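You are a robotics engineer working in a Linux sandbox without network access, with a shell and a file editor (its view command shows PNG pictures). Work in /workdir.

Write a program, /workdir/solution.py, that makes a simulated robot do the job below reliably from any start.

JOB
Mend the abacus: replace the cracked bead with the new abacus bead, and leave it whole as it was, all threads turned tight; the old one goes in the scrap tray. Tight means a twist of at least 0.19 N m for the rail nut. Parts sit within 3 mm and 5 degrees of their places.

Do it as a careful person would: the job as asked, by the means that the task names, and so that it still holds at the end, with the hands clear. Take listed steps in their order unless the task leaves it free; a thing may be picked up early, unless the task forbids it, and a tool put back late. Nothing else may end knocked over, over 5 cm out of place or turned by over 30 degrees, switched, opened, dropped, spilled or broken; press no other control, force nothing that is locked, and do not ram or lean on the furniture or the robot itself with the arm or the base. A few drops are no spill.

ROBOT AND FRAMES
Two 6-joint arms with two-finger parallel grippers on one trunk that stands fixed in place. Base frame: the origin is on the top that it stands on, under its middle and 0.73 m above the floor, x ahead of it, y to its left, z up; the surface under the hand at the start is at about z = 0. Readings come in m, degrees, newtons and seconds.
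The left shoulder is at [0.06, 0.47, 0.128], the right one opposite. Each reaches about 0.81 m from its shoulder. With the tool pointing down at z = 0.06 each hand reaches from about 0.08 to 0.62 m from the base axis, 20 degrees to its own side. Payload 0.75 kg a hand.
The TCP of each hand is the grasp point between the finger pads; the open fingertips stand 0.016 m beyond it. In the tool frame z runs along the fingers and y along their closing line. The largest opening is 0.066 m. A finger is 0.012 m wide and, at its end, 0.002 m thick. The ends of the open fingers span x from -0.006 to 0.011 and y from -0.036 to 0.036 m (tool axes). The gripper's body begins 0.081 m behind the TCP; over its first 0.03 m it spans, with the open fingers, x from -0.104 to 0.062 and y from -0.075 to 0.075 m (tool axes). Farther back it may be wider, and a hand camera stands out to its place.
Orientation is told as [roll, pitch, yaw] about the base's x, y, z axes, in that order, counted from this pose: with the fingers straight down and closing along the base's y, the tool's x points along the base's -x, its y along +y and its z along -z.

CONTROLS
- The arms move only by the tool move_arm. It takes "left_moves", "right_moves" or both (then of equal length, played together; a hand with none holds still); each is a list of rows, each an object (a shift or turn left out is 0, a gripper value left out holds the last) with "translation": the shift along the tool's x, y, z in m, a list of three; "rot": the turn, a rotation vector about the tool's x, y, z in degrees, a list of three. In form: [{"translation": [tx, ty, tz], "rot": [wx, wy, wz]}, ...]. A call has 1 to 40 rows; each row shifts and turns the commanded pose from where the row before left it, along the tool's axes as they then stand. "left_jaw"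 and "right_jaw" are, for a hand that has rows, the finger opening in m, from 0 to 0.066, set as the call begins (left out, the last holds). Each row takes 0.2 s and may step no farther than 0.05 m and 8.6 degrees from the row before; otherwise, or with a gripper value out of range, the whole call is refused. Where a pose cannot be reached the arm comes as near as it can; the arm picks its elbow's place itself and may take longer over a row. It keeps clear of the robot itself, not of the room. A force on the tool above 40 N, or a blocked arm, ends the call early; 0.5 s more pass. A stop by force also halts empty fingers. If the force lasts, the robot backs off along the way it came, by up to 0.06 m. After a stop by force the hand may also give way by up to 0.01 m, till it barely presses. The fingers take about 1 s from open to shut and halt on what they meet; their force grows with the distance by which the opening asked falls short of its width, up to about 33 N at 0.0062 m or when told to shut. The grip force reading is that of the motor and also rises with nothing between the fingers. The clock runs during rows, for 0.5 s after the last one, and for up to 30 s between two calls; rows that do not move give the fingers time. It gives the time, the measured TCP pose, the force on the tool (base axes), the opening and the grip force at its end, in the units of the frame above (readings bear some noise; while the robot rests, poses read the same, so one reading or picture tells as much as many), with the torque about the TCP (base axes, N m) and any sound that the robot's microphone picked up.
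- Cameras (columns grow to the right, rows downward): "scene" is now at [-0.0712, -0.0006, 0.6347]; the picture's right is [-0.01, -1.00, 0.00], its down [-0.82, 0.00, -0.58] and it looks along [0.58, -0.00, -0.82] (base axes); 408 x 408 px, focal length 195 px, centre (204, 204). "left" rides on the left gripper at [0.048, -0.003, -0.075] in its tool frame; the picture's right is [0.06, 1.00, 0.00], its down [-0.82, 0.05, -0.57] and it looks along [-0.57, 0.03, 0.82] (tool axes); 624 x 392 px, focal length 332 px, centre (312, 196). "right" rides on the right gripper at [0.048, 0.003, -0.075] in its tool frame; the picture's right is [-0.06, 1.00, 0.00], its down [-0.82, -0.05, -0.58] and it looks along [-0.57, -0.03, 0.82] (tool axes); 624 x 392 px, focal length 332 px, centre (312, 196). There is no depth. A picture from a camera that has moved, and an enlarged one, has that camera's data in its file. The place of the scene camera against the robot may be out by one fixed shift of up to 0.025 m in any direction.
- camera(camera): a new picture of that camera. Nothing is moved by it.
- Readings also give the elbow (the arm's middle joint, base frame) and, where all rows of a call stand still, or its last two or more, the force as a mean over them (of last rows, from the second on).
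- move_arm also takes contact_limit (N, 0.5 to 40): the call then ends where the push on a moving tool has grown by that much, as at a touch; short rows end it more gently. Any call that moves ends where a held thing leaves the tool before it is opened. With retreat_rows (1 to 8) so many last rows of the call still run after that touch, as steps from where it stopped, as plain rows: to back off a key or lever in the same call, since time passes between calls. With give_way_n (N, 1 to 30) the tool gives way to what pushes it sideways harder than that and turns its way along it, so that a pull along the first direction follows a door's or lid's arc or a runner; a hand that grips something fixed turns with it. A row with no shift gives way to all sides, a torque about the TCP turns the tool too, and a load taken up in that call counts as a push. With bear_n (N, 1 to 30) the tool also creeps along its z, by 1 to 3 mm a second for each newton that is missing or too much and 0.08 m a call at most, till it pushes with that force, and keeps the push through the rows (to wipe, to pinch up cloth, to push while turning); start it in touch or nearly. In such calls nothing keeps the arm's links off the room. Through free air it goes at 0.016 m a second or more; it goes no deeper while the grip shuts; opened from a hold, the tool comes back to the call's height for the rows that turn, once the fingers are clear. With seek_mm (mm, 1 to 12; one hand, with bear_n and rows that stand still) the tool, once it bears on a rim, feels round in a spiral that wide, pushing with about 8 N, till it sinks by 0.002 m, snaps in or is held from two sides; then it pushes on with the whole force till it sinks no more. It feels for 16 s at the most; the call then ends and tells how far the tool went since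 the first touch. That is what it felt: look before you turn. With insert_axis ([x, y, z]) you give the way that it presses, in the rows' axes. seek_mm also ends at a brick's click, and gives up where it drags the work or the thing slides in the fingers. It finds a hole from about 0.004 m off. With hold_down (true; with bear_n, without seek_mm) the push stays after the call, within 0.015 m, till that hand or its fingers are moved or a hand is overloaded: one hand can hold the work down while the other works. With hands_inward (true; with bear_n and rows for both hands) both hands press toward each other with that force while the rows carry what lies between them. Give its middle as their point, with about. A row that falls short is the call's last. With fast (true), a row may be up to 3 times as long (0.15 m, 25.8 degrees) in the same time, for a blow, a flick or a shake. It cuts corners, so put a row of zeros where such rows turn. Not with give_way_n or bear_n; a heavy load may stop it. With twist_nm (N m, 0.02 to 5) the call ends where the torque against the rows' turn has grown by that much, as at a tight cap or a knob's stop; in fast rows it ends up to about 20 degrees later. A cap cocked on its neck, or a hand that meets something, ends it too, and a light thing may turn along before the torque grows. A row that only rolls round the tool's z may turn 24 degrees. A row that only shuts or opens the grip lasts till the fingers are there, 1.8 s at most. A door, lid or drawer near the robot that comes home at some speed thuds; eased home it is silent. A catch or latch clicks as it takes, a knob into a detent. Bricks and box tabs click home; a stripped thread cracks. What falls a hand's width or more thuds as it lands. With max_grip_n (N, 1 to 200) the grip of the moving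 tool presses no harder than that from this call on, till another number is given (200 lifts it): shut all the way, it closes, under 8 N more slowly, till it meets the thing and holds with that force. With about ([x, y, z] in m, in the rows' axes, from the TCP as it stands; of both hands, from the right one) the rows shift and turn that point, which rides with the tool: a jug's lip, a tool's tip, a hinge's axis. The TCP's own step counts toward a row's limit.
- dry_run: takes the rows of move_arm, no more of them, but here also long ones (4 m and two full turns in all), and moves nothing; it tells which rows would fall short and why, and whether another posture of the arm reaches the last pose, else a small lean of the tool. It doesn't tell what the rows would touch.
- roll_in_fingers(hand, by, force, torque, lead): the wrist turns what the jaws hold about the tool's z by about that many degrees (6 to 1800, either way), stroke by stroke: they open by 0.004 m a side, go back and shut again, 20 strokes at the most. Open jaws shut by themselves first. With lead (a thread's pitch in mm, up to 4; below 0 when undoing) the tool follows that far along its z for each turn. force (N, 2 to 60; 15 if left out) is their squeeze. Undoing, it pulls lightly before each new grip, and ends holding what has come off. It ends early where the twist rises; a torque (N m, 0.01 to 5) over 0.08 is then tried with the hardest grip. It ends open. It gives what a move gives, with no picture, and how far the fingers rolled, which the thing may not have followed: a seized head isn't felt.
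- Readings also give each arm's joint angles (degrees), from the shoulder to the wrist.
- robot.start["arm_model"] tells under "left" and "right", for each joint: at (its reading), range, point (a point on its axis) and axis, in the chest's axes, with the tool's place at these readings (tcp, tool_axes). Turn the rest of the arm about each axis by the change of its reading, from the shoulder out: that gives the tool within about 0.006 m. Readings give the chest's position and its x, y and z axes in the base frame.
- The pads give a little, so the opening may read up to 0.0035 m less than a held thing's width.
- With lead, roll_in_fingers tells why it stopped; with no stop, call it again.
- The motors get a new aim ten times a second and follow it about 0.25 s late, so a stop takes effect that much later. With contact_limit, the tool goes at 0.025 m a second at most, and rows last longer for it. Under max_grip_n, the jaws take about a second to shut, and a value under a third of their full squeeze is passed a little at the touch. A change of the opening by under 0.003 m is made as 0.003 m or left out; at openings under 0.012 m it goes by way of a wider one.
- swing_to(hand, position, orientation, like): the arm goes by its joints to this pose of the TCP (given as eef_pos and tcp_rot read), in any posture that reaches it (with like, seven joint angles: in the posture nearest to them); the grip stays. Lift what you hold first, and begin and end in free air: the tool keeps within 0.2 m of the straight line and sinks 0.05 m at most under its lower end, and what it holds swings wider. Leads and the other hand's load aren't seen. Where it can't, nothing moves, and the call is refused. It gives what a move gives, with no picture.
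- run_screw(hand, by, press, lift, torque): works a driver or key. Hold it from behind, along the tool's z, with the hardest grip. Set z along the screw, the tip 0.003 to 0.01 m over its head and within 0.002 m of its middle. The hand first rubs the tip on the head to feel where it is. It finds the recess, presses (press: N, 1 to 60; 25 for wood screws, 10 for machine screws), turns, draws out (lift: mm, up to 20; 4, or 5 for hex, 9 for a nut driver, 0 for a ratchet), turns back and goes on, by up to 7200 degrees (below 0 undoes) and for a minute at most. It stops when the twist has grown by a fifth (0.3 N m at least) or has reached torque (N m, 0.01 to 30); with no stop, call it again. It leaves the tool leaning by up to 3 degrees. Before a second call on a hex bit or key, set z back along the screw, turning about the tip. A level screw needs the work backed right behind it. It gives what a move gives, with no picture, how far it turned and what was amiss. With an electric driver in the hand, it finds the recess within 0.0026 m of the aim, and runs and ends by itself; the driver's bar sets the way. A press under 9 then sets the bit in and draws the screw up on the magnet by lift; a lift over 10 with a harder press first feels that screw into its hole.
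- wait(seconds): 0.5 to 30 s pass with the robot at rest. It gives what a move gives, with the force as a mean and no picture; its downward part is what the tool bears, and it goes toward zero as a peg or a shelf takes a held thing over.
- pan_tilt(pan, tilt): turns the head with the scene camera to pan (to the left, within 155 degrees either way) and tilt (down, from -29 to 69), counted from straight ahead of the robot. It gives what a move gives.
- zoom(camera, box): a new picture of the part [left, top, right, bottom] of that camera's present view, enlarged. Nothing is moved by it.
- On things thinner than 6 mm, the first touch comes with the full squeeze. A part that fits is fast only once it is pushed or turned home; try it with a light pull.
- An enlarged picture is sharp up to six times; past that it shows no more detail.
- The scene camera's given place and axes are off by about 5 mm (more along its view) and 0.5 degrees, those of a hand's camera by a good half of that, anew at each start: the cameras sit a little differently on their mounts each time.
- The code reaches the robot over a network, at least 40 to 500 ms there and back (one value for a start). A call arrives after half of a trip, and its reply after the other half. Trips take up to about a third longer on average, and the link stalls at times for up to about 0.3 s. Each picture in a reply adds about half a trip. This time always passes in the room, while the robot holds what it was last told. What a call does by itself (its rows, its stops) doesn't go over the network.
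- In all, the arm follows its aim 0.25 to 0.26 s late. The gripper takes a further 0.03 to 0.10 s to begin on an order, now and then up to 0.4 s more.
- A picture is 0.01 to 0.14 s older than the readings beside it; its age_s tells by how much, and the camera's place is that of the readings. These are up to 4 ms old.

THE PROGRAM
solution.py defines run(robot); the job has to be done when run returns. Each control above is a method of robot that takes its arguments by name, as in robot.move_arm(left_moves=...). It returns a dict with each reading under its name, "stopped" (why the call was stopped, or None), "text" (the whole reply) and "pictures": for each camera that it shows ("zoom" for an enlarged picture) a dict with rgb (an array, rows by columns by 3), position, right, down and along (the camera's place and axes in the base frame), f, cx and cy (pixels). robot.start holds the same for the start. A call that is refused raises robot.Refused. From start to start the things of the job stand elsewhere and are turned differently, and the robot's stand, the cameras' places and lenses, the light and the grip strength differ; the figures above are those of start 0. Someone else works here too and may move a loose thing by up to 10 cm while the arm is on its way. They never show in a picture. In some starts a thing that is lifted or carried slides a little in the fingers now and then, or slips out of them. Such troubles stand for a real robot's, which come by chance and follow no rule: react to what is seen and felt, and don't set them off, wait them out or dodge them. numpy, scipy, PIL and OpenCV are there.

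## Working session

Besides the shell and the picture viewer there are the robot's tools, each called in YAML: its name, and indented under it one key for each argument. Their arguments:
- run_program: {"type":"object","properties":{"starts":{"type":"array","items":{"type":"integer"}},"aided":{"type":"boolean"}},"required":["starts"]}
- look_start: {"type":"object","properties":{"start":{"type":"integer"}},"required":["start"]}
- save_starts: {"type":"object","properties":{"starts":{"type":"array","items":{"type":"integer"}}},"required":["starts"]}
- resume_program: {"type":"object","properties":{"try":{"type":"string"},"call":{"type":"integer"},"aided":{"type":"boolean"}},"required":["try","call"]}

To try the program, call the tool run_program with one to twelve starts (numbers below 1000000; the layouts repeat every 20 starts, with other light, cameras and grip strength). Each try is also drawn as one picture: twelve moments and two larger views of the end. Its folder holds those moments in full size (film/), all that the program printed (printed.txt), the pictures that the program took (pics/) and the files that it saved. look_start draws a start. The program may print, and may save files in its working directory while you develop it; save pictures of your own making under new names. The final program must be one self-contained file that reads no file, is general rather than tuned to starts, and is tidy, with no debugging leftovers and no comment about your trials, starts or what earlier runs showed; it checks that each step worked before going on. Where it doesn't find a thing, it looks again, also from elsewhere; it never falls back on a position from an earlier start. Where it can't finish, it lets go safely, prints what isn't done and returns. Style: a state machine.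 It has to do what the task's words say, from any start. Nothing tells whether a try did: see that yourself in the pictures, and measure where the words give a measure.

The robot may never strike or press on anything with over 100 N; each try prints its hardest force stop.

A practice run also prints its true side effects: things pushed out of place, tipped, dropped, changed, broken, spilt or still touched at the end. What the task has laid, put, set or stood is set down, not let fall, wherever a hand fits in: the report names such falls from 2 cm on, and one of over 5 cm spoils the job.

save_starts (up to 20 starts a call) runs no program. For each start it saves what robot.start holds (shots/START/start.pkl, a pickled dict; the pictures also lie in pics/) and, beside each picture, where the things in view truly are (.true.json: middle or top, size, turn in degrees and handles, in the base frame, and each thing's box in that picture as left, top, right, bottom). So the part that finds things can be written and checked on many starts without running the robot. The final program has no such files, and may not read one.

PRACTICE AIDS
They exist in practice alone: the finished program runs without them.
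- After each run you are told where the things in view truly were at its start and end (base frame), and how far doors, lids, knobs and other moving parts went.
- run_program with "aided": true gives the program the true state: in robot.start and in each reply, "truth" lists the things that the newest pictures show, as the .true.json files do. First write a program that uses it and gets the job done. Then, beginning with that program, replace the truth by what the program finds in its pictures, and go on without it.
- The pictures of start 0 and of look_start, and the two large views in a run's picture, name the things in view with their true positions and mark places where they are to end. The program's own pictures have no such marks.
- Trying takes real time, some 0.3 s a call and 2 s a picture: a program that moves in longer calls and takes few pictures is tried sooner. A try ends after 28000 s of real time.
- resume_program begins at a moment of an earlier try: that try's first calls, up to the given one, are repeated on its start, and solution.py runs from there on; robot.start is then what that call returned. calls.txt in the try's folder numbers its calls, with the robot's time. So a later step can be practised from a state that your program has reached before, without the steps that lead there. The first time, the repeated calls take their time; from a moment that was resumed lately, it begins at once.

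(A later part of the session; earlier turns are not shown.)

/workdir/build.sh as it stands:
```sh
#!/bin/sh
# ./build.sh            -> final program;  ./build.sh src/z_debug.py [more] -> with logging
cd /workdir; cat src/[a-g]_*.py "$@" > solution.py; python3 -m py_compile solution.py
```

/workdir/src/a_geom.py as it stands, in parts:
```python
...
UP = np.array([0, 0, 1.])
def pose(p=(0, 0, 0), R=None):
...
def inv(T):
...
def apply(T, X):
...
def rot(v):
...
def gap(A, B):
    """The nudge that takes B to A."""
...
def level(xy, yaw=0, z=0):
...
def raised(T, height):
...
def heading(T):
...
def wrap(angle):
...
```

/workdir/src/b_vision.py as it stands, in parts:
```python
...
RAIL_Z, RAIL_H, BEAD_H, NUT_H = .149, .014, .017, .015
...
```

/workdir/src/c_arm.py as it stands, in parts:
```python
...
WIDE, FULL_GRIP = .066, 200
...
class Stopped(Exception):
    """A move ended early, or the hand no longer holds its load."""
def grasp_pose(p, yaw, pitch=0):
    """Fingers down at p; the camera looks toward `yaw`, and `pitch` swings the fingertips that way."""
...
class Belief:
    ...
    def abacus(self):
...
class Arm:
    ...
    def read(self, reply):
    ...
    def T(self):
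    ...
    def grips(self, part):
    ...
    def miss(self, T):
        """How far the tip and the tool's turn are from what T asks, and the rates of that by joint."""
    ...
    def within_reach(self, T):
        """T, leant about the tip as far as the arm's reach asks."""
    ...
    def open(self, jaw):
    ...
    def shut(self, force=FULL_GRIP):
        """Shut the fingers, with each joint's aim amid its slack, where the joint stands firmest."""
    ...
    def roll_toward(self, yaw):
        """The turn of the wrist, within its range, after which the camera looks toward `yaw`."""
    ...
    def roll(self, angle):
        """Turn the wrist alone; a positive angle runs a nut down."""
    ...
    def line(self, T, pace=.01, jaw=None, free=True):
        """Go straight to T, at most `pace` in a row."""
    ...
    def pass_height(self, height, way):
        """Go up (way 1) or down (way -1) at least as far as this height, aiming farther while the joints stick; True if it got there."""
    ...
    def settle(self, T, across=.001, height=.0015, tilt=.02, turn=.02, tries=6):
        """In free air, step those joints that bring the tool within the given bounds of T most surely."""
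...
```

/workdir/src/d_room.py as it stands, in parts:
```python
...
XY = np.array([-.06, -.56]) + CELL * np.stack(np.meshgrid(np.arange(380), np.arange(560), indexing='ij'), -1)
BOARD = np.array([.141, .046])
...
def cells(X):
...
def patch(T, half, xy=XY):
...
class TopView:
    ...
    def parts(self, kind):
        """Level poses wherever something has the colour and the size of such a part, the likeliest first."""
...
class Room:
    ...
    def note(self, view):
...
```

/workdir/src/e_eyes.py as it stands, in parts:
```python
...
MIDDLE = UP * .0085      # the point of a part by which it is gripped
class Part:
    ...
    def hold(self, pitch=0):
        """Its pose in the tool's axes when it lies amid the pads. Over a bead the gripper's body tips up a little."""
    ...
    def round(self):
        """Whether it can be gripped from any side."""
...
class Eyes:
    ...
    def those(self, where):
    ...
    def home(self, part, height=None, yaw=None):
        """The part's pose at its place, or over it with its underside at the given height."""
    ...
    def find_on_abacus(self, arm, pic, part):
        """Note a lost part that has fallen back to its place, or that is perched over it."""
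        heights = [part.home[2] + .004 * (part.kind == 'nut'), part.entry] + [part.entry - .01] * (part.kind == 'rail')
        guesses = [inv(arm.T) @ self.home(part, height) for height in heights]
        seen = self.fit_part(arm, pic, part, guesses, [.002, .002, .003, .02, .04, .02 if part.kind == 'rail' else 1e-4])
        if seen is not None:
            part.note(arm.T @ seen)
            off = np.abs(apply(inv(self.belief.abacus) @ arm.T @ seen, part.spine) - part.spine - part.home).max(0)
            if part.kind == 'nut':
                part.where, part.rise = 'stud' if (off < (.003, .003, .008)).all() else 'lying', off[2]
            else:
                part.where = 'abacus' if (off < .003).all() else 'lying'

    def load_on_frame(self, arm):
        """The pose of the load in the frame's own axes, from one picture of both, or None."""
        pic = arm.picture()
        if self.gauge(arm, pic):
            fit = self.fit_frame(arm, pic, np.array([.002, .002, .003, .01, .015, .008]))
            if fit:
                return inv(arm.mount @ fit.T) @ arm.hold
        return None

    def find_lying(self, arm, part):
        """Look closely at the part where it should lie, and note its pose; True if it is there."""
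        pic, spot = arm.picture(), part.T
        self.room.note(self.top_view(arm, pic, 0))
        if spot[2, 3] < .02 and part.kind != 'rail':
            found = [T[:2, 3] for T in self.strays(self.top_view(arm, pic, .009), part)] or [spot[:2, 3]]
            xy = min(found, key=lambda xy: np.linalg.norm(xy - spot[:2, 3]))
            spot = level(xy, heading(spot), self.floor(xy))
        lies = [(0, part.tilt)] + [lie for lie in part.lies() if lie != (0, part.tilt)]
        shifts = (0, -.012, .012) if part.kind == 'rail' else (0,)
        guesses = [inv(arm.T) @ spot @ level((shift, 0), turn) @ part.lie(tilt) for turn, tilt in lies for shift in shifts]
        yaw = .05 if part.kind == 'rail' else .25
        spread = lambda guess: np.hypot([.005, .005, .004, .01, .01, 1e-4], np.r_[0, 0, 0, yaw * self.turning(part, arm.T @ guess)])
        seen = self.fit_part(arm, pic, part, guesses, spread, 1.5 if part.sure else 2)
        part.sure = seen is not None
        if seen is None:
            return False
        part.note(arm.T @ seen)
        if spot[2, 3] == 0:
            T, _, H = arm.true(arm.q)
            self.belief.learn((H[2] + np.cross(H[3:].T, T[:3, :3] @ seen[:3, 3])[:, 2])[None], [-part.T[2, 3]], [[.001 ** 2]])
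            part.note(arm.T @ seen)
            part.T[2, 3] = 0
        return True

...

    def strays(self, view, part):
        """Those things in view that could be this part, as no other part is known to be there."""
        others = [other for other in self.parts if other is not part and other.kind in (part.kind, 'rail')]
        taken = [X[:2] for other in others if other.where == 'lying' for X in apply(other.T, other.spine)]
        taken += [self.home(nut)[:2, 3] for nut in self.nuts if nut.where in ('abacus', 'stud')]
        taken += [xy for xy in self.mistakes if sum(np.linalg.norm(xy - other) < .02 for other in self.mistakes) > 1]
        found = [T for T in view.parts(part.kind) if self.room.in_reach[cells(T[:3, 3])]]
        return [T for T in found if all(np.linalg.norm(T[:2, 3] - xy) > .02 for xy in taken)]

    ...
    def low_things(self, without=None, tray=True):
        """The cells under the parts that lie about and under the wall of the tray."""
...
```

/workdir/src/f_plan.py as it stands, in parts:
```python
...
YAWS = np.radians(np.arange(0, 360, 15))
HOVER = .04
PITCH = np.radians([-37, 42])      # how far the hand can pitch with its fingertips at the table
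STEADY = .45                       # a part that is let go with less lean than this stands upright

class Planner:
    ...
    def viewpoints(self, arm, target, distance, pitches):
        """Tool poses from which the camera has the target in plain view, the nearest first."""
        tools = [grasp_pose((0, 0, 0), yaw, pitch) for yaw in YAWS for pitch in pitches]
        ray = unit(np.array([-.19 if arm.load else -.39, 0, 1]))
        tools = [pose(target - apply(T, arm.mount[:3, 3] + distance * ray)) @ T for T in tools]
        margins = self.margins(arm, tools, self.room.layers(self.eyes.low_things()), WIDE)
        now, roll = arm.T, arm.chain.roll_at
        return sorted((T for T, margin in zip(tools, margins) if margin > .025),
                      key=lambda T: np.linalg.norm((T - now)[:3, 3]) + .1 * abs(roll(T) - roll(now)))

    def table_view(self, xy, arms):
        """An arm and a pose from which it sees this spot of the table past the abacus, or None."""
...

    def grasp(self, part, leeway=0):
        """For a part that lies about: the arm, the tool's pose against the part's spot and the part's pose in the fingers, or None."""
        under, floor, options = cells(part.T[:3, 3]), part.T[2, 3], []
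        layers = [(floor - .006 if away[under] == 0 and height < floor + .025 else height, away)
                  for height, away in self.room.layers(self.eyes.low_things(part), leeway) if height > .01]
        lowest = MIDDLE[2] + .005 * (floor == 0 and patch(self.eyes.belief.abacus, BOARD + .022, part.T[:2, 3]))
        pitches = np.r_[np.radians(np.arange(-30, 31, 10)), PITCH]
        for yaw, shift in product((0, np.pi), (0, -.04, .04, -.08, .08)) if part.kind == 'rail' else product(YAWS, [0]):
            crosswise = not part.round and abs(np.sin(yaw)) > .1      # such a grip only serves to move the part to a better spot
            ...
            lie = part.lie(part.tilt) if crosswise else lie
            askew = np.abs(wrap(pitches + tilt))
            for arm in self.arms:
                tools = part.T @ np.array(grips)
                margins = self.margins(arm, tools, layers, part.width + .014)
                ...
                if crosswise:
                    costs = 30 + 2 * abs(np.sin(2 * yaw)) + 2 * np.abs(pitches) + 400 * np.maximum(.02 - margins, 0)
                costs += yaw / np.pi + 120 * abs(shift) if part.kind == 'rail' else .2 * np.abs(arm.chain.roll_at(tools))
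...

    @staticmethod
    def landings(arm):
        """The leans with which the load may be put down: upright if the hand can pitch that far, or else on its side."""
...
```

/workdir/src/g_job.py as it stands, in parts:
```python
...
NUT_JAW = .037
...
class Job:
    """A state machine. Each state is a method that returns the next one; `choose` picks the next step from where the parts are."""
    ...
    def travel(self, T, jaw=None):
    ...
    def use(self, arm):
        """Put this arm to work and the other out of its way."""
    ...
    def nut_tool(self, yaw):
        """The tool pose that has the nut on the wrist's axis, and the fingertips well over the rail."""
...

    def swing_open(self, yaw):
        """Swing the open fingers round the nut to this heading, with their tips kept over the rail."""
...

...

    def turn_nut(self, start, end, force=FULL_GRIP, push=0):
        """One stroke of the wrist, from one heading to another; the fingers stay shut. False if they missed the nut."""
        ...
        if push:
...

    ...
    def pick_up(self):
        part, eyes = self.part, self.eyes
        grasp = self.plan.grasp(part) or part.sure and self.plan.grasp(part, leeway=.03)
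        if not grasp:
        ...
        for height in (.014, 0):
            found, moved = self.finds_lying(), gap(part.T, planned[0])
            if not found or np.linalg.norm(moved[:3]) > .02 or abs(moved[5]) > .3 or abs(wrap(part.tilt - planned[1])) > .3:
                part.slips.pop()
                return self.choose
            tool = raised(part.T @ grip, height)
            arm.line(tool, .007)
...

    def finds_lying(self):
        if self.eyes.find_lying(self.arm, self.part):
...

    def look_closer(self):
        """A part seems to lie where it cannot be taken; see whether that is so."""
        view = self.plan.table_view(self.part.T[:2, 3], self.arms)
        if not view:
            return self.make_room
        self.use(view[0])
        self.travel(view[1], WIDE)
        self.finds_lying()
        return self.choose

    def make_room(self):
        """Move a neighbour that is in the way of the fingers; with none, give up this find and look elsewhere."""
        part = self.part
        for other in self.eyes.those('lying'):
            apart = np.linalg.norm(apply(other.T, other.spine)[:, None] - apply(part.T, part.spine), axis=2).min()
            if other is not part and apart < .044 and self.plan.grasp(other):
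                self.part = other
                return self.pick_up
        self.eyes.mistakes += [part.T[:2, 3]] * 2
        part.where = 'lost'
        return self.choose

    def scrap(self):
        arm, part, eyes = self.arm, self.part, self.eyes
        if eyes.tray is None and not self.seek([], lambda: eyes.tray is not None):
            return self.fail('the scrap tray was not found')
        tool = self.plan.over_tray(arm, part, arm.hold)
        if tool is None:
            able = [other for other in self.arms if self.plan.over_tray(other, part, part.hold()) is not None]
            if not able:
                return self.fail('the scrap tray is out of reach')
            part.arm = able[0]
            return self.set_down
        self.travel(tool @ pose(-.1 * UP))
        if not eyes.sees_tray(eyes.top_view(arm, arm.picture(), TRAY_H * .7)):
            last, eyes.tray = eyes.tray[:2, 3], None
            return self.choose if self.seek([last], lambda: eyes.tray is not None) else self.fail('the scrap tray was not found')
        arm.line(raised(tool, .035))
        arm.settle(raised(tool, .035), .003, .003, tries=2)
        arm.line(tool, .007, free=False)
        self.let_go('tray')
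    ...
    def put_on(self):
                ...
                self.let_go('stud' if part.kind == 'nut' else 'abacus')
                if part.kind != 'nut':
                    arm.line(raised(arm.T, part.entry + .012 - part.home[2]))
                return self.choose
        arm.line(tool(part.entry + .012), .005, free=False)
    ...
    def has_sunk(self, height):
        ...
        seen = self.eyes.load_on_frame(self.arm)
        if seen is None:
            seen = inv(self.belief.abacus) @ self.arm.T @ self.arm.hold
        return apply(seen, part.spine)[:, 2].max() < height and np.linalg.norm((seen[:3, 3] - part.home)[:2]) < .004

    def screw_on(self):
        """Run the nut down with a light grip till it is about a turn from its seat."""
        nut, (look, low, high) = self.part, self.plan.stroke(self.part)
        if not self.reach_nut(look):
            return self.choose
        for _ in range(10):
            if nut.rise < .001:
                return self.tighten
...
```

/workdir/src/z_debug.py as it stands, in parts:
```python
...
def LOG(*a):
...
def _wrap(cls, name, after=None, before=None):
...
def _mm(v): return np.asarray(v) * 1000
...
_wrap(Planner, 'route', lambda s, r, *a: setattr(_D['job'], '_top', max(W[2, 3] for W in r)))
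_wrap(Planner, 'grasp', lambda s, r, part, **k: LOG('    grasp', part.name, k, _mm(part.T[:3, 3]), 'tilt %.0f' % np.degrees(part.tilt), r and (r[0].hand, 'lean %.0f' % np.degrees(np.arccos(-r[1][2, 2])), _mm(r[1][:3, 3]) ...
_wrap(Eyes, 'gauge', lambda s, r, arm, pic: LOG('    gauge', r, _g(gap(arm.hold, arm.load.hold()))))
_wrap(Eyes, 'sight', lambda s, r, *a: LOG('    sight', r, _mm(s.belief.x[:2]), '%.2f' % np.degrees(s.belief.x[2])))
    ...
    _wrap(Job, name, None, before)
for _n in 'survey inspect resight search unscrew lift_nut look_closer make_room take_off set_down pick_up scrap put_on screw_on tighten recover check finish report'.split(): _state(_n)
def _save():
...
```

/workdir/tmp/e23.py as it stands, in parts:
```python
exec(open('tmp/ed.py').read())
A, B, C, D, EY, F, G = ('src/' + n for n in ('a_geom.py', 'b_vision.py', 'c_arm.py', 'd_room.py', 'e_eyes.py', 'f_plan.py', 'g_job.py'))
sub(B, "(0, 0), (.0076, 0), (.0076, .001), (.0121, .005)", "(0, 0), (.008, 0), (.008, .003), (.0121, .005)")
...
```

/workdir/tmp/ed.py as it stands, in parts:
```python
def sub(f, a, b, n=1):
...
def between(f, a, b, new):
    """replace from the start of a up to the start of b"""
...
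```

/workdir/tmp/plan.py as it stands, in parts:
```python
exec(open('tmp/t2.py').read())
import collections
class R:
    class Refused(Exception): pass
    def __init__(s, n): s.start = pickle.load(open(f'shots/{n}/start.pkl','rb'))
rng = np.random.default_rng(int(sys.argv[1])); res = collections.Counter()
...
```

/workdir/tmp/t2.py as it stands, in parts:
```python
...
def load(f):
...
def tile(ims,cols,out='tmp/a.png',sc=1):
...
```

View /workdir/tmp/a.png

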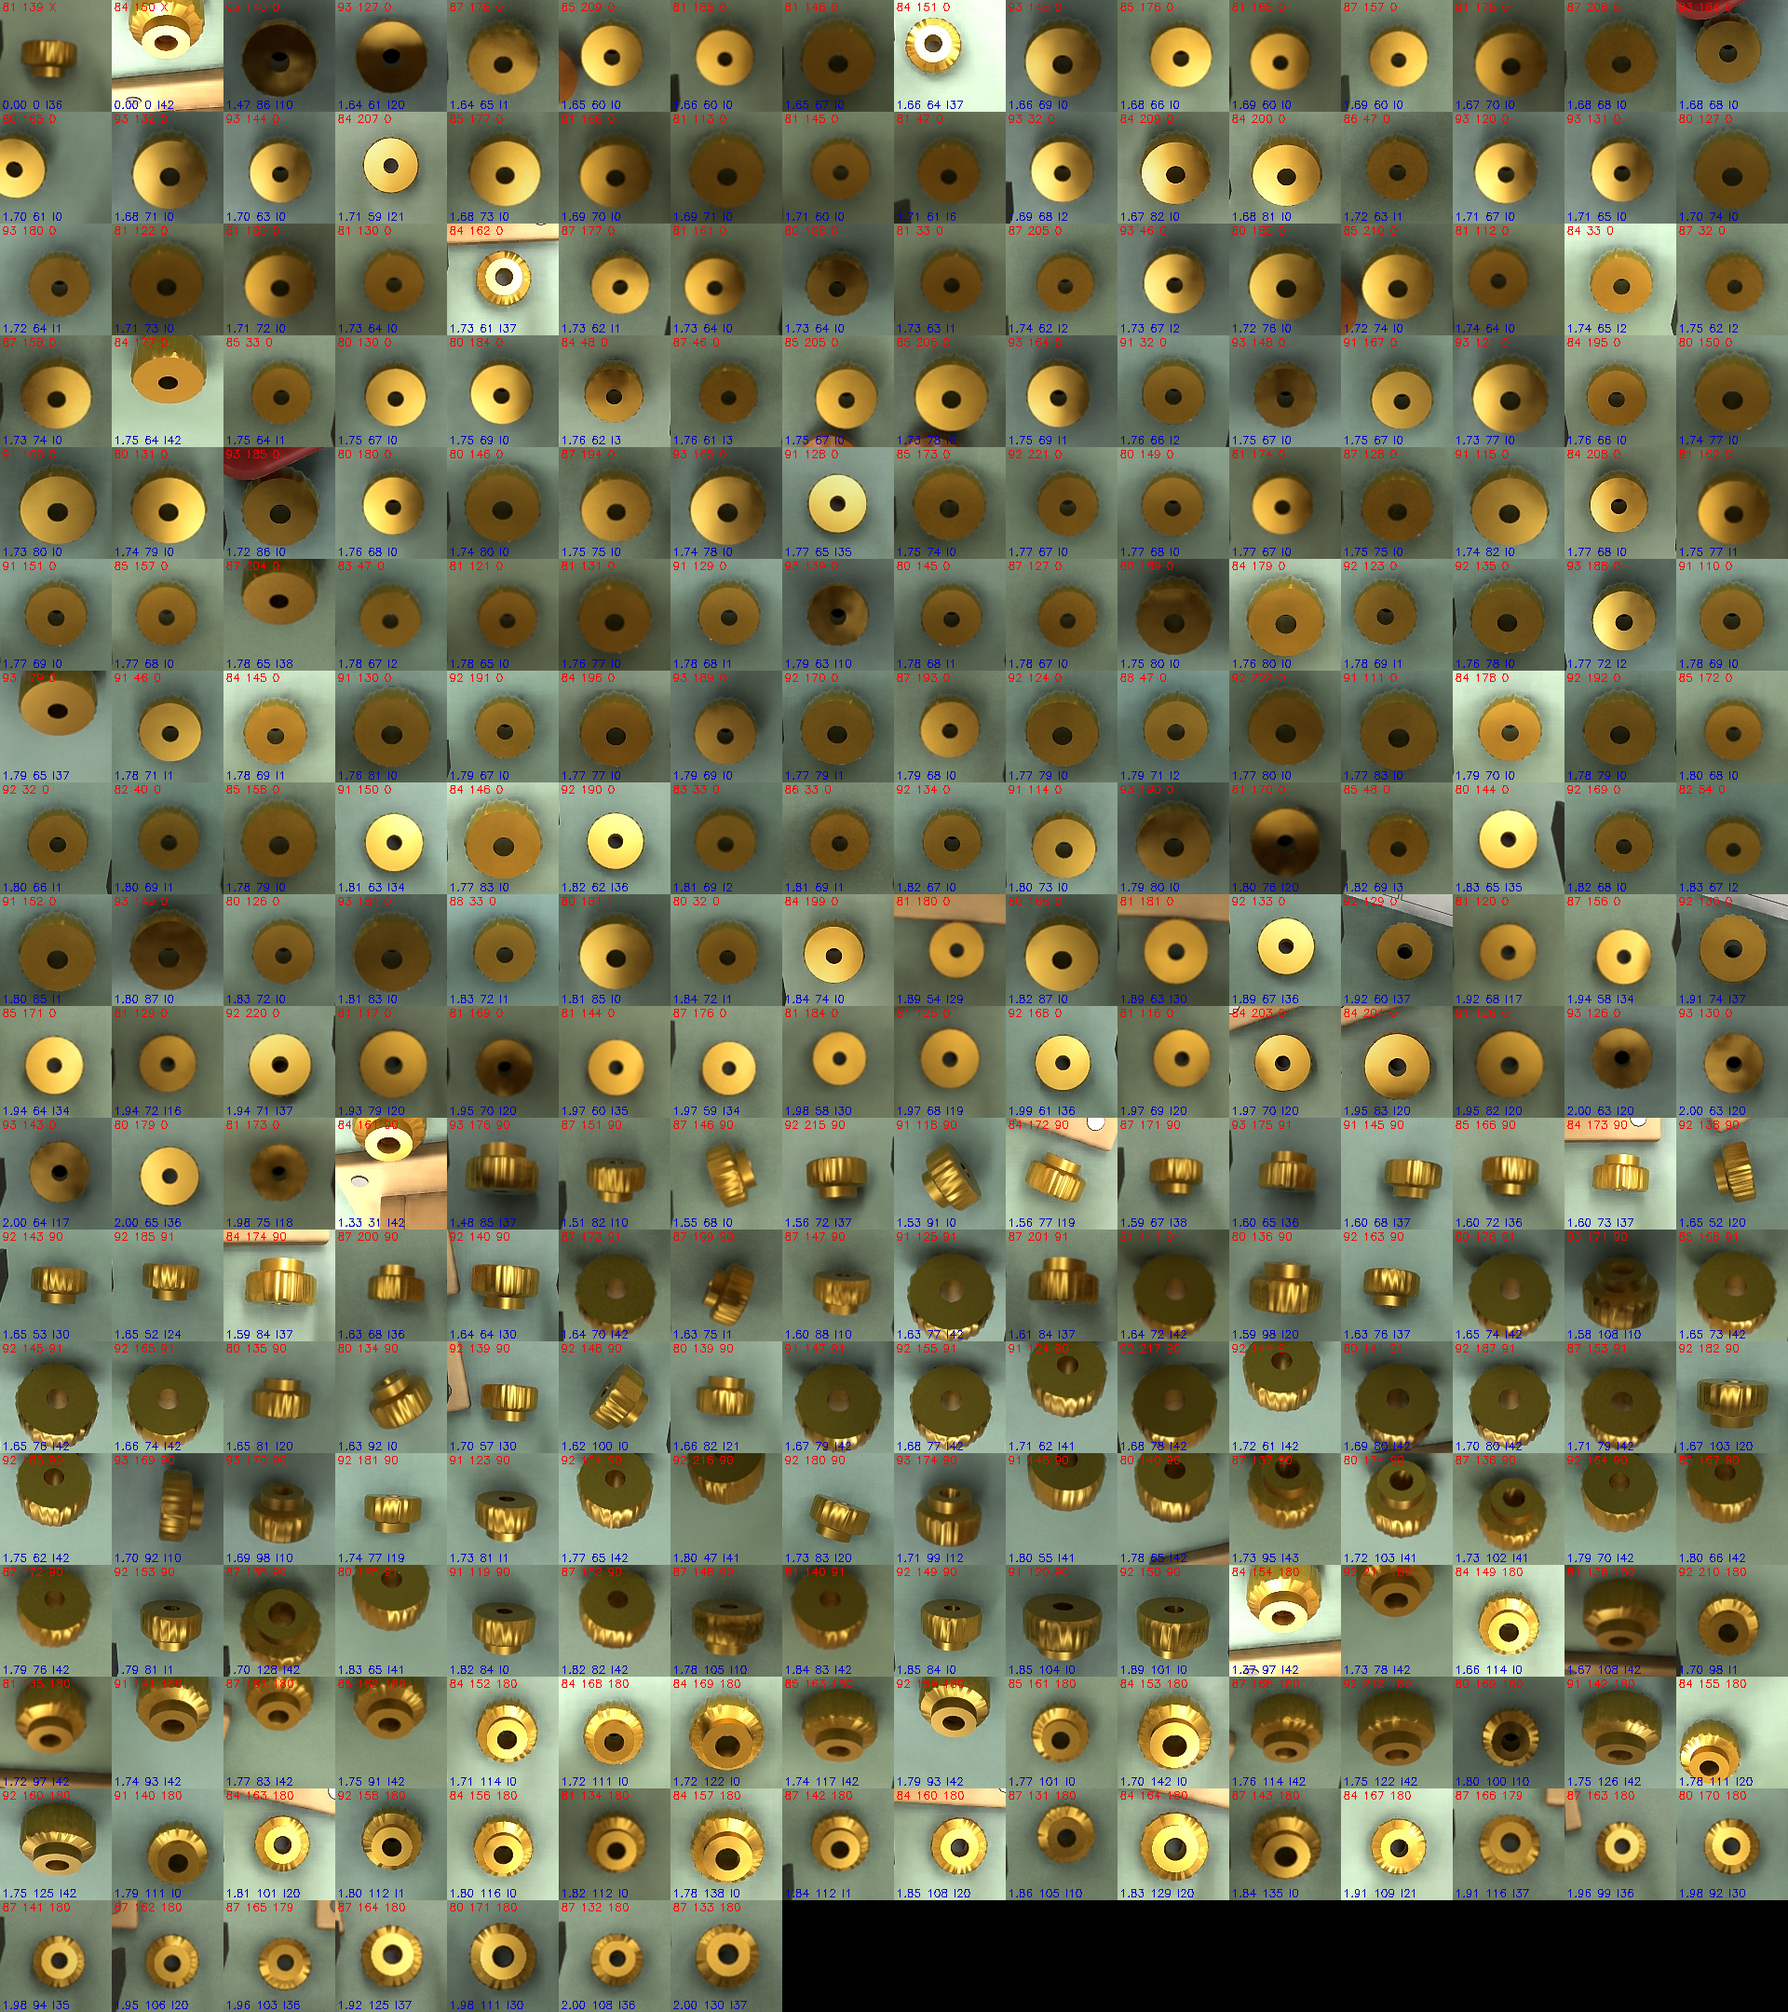

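```bash
cd /workdir && cat > tmp/e23b.py <<'E'
exec(open('tmp/ed.py').read())
A, B, C, D, EY, F, G = ('src/' + n for n in ('a_geom.py', 'b_vision.py', 'c_arm.py', 'd_room.py', 'e_eyes.py', 'f_plan.py', 'g_job.py'))
# eyes
between(EY, "        if seen is not None:\n            part.note(arm.T @ seen)\n            off =", "    def load_on_frame", """        if seen is None:
            return
        off = apply(inv(self.belief.abacus) @ arm.T @ seen, part.spine) - part.spine - part.home
        if (np.abs(off) < (.003, .003, .008 if part.kind == 'nut' else .003)).all():
            part.where, part.rise = ('stud', off[0, 2]) if part.kind == 'nut' else ('abacus', 0)
            part.note(arm.T @ seen)
        elif off[:, 2].min() > -.003 and part.home[2] + off[:, 2].max() > RAIL_Z and self.doubts((arm.T @ seen)[:2, 3]) < 2:
            part.where = 'lying'
            part.note(arm.T @ seen)

""")
sub(EY, "spread, 1.5 if part.sure else 2)", "spread, 1.5 if part.sure and part.kind != 'nut' else 2)")
sub(EY, """        taken += [xy for xy in self.mistakes if sum(np.linalg.norm(xy - other) < .02 for other in self.mistakes) > 1]
        found = [T for T in view.parts(part.kind) if self.room.in_reach[cells(T[:3, 3])]]
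""", """        found = [T for T in view.parts(part.kind) if self.room.in_reach[cells(T[:3, 3])] and self.doubts(T[:2, 3]) < 2]
""")
sub(EY, "    def strays(self, view, part):", '''    def doubts(self, xy):
        """How often a find at this place has come to nothing."""
        return sum(np.linalg.norm(xy - other) < .02 for other in self.mistakes)

    def strays(self, view, part):''')
# planner
between(F, "    def grasp(self, part, leeway=0):", "        for yaw, shift in", '''    def grasp(self, part, spot, leeway=0):
        """For a part that lies on this spot: the arm, the tool's pose against the spot and the part's pose in the fingers, or None."""
        under, floor, options = cells(spot[:3, 3]), spot[2, 3], []
        layers = [(floor - .006 if away[under] == 0 and height < floor + .025 else height, away)
                  for height, away in self.room.layers(self.eyes.low_things(part), leeway) if height > .01]
        lowest = MIDDLE[2] + .005 * (floor == 0 and patch(self.eyes.belief.abacus, BOARD + .022, spot[:2, 3]))
''')
sub(F, "tools = part.T @ np.array(grips)", "tools = spot @ np.array(grips)")
sub(F, "for pitch in pitches]\n            lie =", "for pitch in PITCHES]\n            lie =")
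sub(F, "askew = np.abs(wrap(pitches + tilt))", "askew = np.abs(wrap(PITCHES + tilt))")
sub(F, "2 * np.abs(pitches) + 400", "2 * np.abs(PITCHES) + 400")
sub(F, "STEADY = .45 ", "PITCHES = np.r_[np.radians(np.arange(-30, 31, 10)), PITCH]\nSTEADY = .45 ")
sub(F, "    @staticmethod\n    def landings", '''    def shove(self, part):
        """A push of the shut fingers that takes a part to where it can be gripped: the arm, the two tool poses and the new spot, or None."""
        eyes, rail, options = self.eyes, part.kind == 'rail', []
        before, during = ([layer for layer in self.room.layers(eyes.low_things(without)) if layer[0] > .01] for without in (None, part))
        turns = np.array([grasp_pose((0, 0, 0), yaw, pitch) @ pose(-.016 * UP) for yaw in YAWS for pitch in PITCHES])
        ways = [part.T[:3, :3] @ rot(UP * yaw)[:, 1] for yaw in YAWS[::12 if rail else 2]]
        for along, way, length in product((-.085, 0, .085) if rail else [0], ways, (.04, .08)):
            point = apply(part.T, (along, 0, 0))
            path = [point + way * reach for reach in (-.032, length / 2 - .022, length - .018)]
            height = .003 + max(part.T[2, 3], *(eyes.floor(p[:2]) for p in path))
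            tools = [level(p, 0, height) @ turns for p in path]
            middle = point + way * length * (.4 if along else 1) - along * part.T[:3, 0]
            spot = level(middle, heading(part.T) + np.sign(along) * np.arctan(length / .15) * (way @ part.T[:3, 1]), eyes.floor(middle[:2]))
            for arm in self.arms:
                margins = np.min([self.margins(arm, T, layers, 0) for T, layers in zip(tools, (before, during, during))], 0)
                costs = 100 * np.maximum(.02 - margins, 0) + np.tile(np.abs(PITCHES), len(YAWS)) + 5 * (margins < .002)
                k = costs.argmin()
                if margins[k] > .002:
                    options.append((costs[k] - 10 * length, arm, tools[0][k], tools[2][k], spot))
        return next((option[1:] for option in sorted(options, key=lambda option: option[0]) if self.grasp(part, option[4])), None)

    @staticmethod
    def landings''')
# job
between(G, "    def swing_open(self, yaw):", "    def turn_nut(", '''    def centre_on_nut(self, yaw, across, height):
        arm, tool = self.arm, self.nut_tool(yaw)
        if np.linalg.norm(arm.miss(arm.within_reach(tool))[0][:2]) > .011:
            raise Stopped('the fingers have strayed from the nut')
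        arm.settle(tool, across, height, .03, .2, tries=4)

    def swing_open(self, yaw):
        """Swing the open fingers round the nut to this heading, with their tips kept over the rail."""
        arm = self.arm
        if arm.width < NUT_JAW - .003:
            arm.open(NUT_JAW)
        if abs(wrap(yaw - heading(arm.T))) > .2:
            self.centre_on_nut(heading(arm.T), .0035, .003)
            if not arm.pass_height(self.part.home[2] + .019, 1):
                raise Stopped('the fingertips do not rise from the rail')
            arm.roll(arm.roll_toward(yaw))

    def grip_nut(self, yaw, force=FULL_GRIP):
        """Shut the fingers at this heading; True if it is the nut that they hold."""
        self.swing_open(yaw)
        self.centre_on_nut(yaw, .001, .0015)
        self.arm.shut(force)
        self.arm.hold = self.part.hold()
        return self.arm.grips(self.part)

''')
sub(G, """                if part.kind != 'nut':
                    arm.line(raised(arm.T, part.entry + .012 - part.home[2]))
""", """                arm.line(self.nut_tool(yaw) if part.kind == 'nut' else raised(arm.T, part.entry + .012 - part.home[2]))
""")
sub(G, "self.plan.grasp(part) or part.sure and self.plan.grasp(part, leeway=.03)", "self.plan.grasp(part, part.T) or part.sure and self.plan.grasp(part, part.T, leeway=.03)")
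sub(G, "found, moved = self.finds_lying(), gap(part.T, planned[0])", "found, moved = eyes.find_lying(arm, part), gap(part.T, planned[0])")
sub(G, """                part.slips.pop()
                return self.choose
""", """                part.slips.pop()
                return self.choose if found else self.doubt
""")
between(G, "    def finds_lying(self):", "    def scrap(self):", '''    def look_closer(self):
        """A part seems to lie where it cannot be taken; see whether that is so."""
        view = self.plan.table_view(self.part.T[:2, 3], self.arms)
        if not view:
            return self.rule_out
        self.use(view[0])
        self.travel(view[1], WIDE)
        return self.choose if self.eyes.find_lying(self.arm, self.part) else self.doubt

    def doubt(self):
        """A close look has not shown the part. A rail that fails it twice may stand on edge or rest on something."""
        part = self.part
        if part.kind == 'rail' and self.eyes.doubts(part.T[:2, 3]):
            return self.shove
        self.eyes.mistakes.append(part.T[:2, 3])
        part.where = 'lost'
        return self.choose

    def make_room(self):
        """Move a neighbour that is in the way of the fingers."""
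        part = self.part
        for other in self.eyes.those('lying'):
            apart = np.linalg.norm(apply(other.T, other.spine)[:, None] - apply(part.T, part.spine), axis=2).min()
            if other is not part and apart < .044 and self.plan.grasp(other, other.T):
                self.part = other
                return self.pick_up
        return self.shove

    def shove(self):
        """Push the part with the shut fingers to where it can be gripped, and look for it there."""
        part, push = self.part, self.plan.shove(self.part)
        if not push:
            return self.rule_out
        arm, start, end, spot = push
        self.use(arm)
        self.travel(raised(start, HOVER), 0)
        arm.line(start, .007)
        arm.settle(start, .004, .002, .05, .2, tries=2)
        part.where, part.T, part.sure = 'lost', spot, False
        self.eyes.mistakes.clear()
        arm.line(end, .005, free=False)
        arm.line(raised(end, HOVER), free=False)
        return self.choose

    def rule_out(self):
        """Give up this find, and look elsewhere."""
        self.eyes.mistakes += [self.part.T[:2, 3]] * 2
        self.part.where = 'lost'
        return self.choose

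''')
Z = 'src/z_debug.py'
sub(Z, "look_closer make_room", "look_closer doubt shove rule_out make_room")
sub(Z, "lambda s, r, part, **k: LOG('    grasp', part.name, k, _mm(part.T[:3, 3])", "lambda s, r, part, spot, **k: spot is part.T and LOG('    grasp', part.name, k, _mm(part.T[:3, 3])")
sub(Z, "_wrap(Eyes, 'gauge'", "_wrap(Planner, 'shove', lambda s, r, part: LOG('    shove', r and (r[0].hand, _mm(r[1][:3, 3]), _mm(r[2][:3, 3]), 'lean %.0f' % np.degrees(np.arccos(-r[1][2, 2])), _mm(r[3][:3, 3]), '%.0f' % np.degrees(heading(r[3])))))\n_wrap(Eyes, 'gauge'")
sub('tmp/plan.py', "plan.grasp(part)", "plan.grasp(part, part.T)")
E
python3 tmp/e23b.py && ./build.sh && cat > tmp/plan2.py <<'E'
exec(open('tmp/t2.py').read())
import collections
class R:
    class Refused(Exception): pass
    def __init__(s, n): s.start = pickle.load(open(f'shots/{n}/start.pkl','rb'))
rng = np.random.default_rng(int(sys.argv[1])); res = collections.Counter()
for n, c in [(0,(.338,.1)),(3,(.188,.15)),(4,(.288,0)),(11,(.288,.1)),(6,(.238,.1))]:
    job = Job(R(0)); job.belief.x[:3] = *c, -np.pi/2; job.room.bare[:] = (XY[...,0] > -.03) & (XY[...,0] < .68)
    leaf = patch(level((.6,.35)), (.08,.17)); job.room.taken |= leaf; job.room.bare &= ~leaf
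    eyes, plan = job.eyes, job.plan; eyes.tray = level((.3,-.2))
    w = min(job.arms, key=lambda arm: np.linalg.norm(job.belief.abacus[:3,3] - arm.chain.shoulder))
    for p in eyes.parts: p.arm = w
    for k in range(int(sys.argv[2])):
        part = [eyes.nuts[0], eyes.rail, eyes.beads[0,3], eyes.rail][k % 4]
        while True:
            xy = eyes.home(part)[:2,3] + rng.normal(0, (.09, .05)); yaw = -np.pi/2 + rng.normal(0, .4) if part.kind == 'rail' else rng.uniform(-3,3)
            loc = np.abs(apply(inv(job.belief.abacus) @ level(xy, yaw), part.spine))
            if xy[0] > .03 and xy[0] < .5 and not ((loc[:,0] < .117+.013) & (loc[:,1] < .027+.015)).any(): break
        tilt = rng.choice([0, np.pi/2, np.pi]) if part.kind == 'nut' else rng.choice([0, 0, np.pi/2]) * (part.kind != 'rail')
        part.where, part.T, part.tilt = 'lying', level(xy, yaw, eyes.floor(xy)), tilt
        t = time.time(); g = plan.grasp(part, part.T); end = 'ok'
        if not g:
            s = plan.shove(part); end = 'shove' if s else 'none'
            print(c, part.kind, (xy*1000).round(), '%.0f' % np.degrees(yaw), end, s and (s[0].hand, (s[1][:3,3]*1000).round(), (s[2][:3,3]*1000).round(), '%.0f' % np.degrees(np.arccos(-s[1][2,2]))), '%.1fs' % (time.time()-t))
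        part.where = 'abacus'; res[part.kind == 'rail', end] += 1
print(sorted(res.items()))
E
python3 tmp/plan2.py 1 24
```

```text
(0.338, 0.1) rail [419. 122.] -102 none None 0.6s
(0.338, 0.1) rail [387.  63.] -94 none None 0.5s
(0.338, 0.1) rail [268.  87.] -90 none None 0.5s
(0.188, 0.15) nut [135. 240.] -41 none None 0.6s
(0.188, 0.15) rail [245. 216.] -79 shove ('left', array([304., 139.,  15.]), array([251., 128.,  15.]), '42') 0.5s
(0.188, 0.15) bead [118. 154.] -47 none None 0.5s
(0.188, 0.15) nut [ 92. 337.] 80 none None 0.4s
(0.188, 0.15) rail [ 74. 243.] -112 none None 0.3s
(0.188, 0.15) bead [ 83. 128.] 155 none None 0.5s
(0.188, 0.15) rail [ 85. 113.] -82 none None 0.3s
(0.188, 0.15) rail [ 95. 152.] -121 none None 0.3s
(0.188, 0.15) nut [106. 215.] 147 none None 0.5s
(0.188, 0.15) rail [265. 128.] -96 shove ('left', array([317., 211.,  15.]), array([263., 217.,  15.]), '42') 0.5s
(0.188, 0.15) rail [127.  80.] -95 none None 0.4s
(0.188, 0.15) bead [109. 200.] 88 none None 0.4s
(0.188, 0.15) nut [135. 238.] 116 none None 0.5s
(0.188, 0.15) rail [115. 132.] -93 none None 0.3s
(0.188, 0.15) bead [ 62. 148.] -46 none None 0.4s
(0.188, 0.15) rail [105. 141.] -102 none None 0.3s
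(0.288, 0) bead [244.  34.] -20 none None 0.8s
(0.288, 0) rail [343.  16.] -98 none None 0.6s
(0.288, 0.1) rail [344. 108.] -83 none None 0.6s
(0.288, 0.1) rail [ 96. 112.] -89 shove ('left', array([136.,  35.,  15.]), array([82., 34., 15.]), '42') 0.6s
(0.288, 0.1) rail [213.  92.] -71 none None 0.5s
(0.288, 0.1) rail [42. 47.] -88 none None 0.4s
(0.238, 0.1) bead [161. 135.] 124 none None 0.6s
(0.238, 0.1) rail [304. 136.] -80 none None 0.7s
(0.238, 0.1) rail [162. 124.] -97 none None 0.4s
(0.238, 0.1) rail [297. 107.] -81 none None 0.8s
(0.238, 0.1) rail [109.  11.] -127 none None 0.4s
(0.238, 0.1) bead [188. 152.] 45 none None 0.7s
(0.238, 0.1) rail [142.  74.] -99 none None 0.4s
(0.238, 0.1) nut [187. 124.] -71 none None 0.6s
(0.238, 0.1) rail [160. 132.] -112 none None 0.4s
(0.238, 0.1) rail [85. 72.] -103 none None 0.3s
[((False, 'none'), 12), ((False, 'ok'), 48), ((True, 'none'), 20), ((True, 'ok'), 37), ((True, 'shove'), 3)]
```

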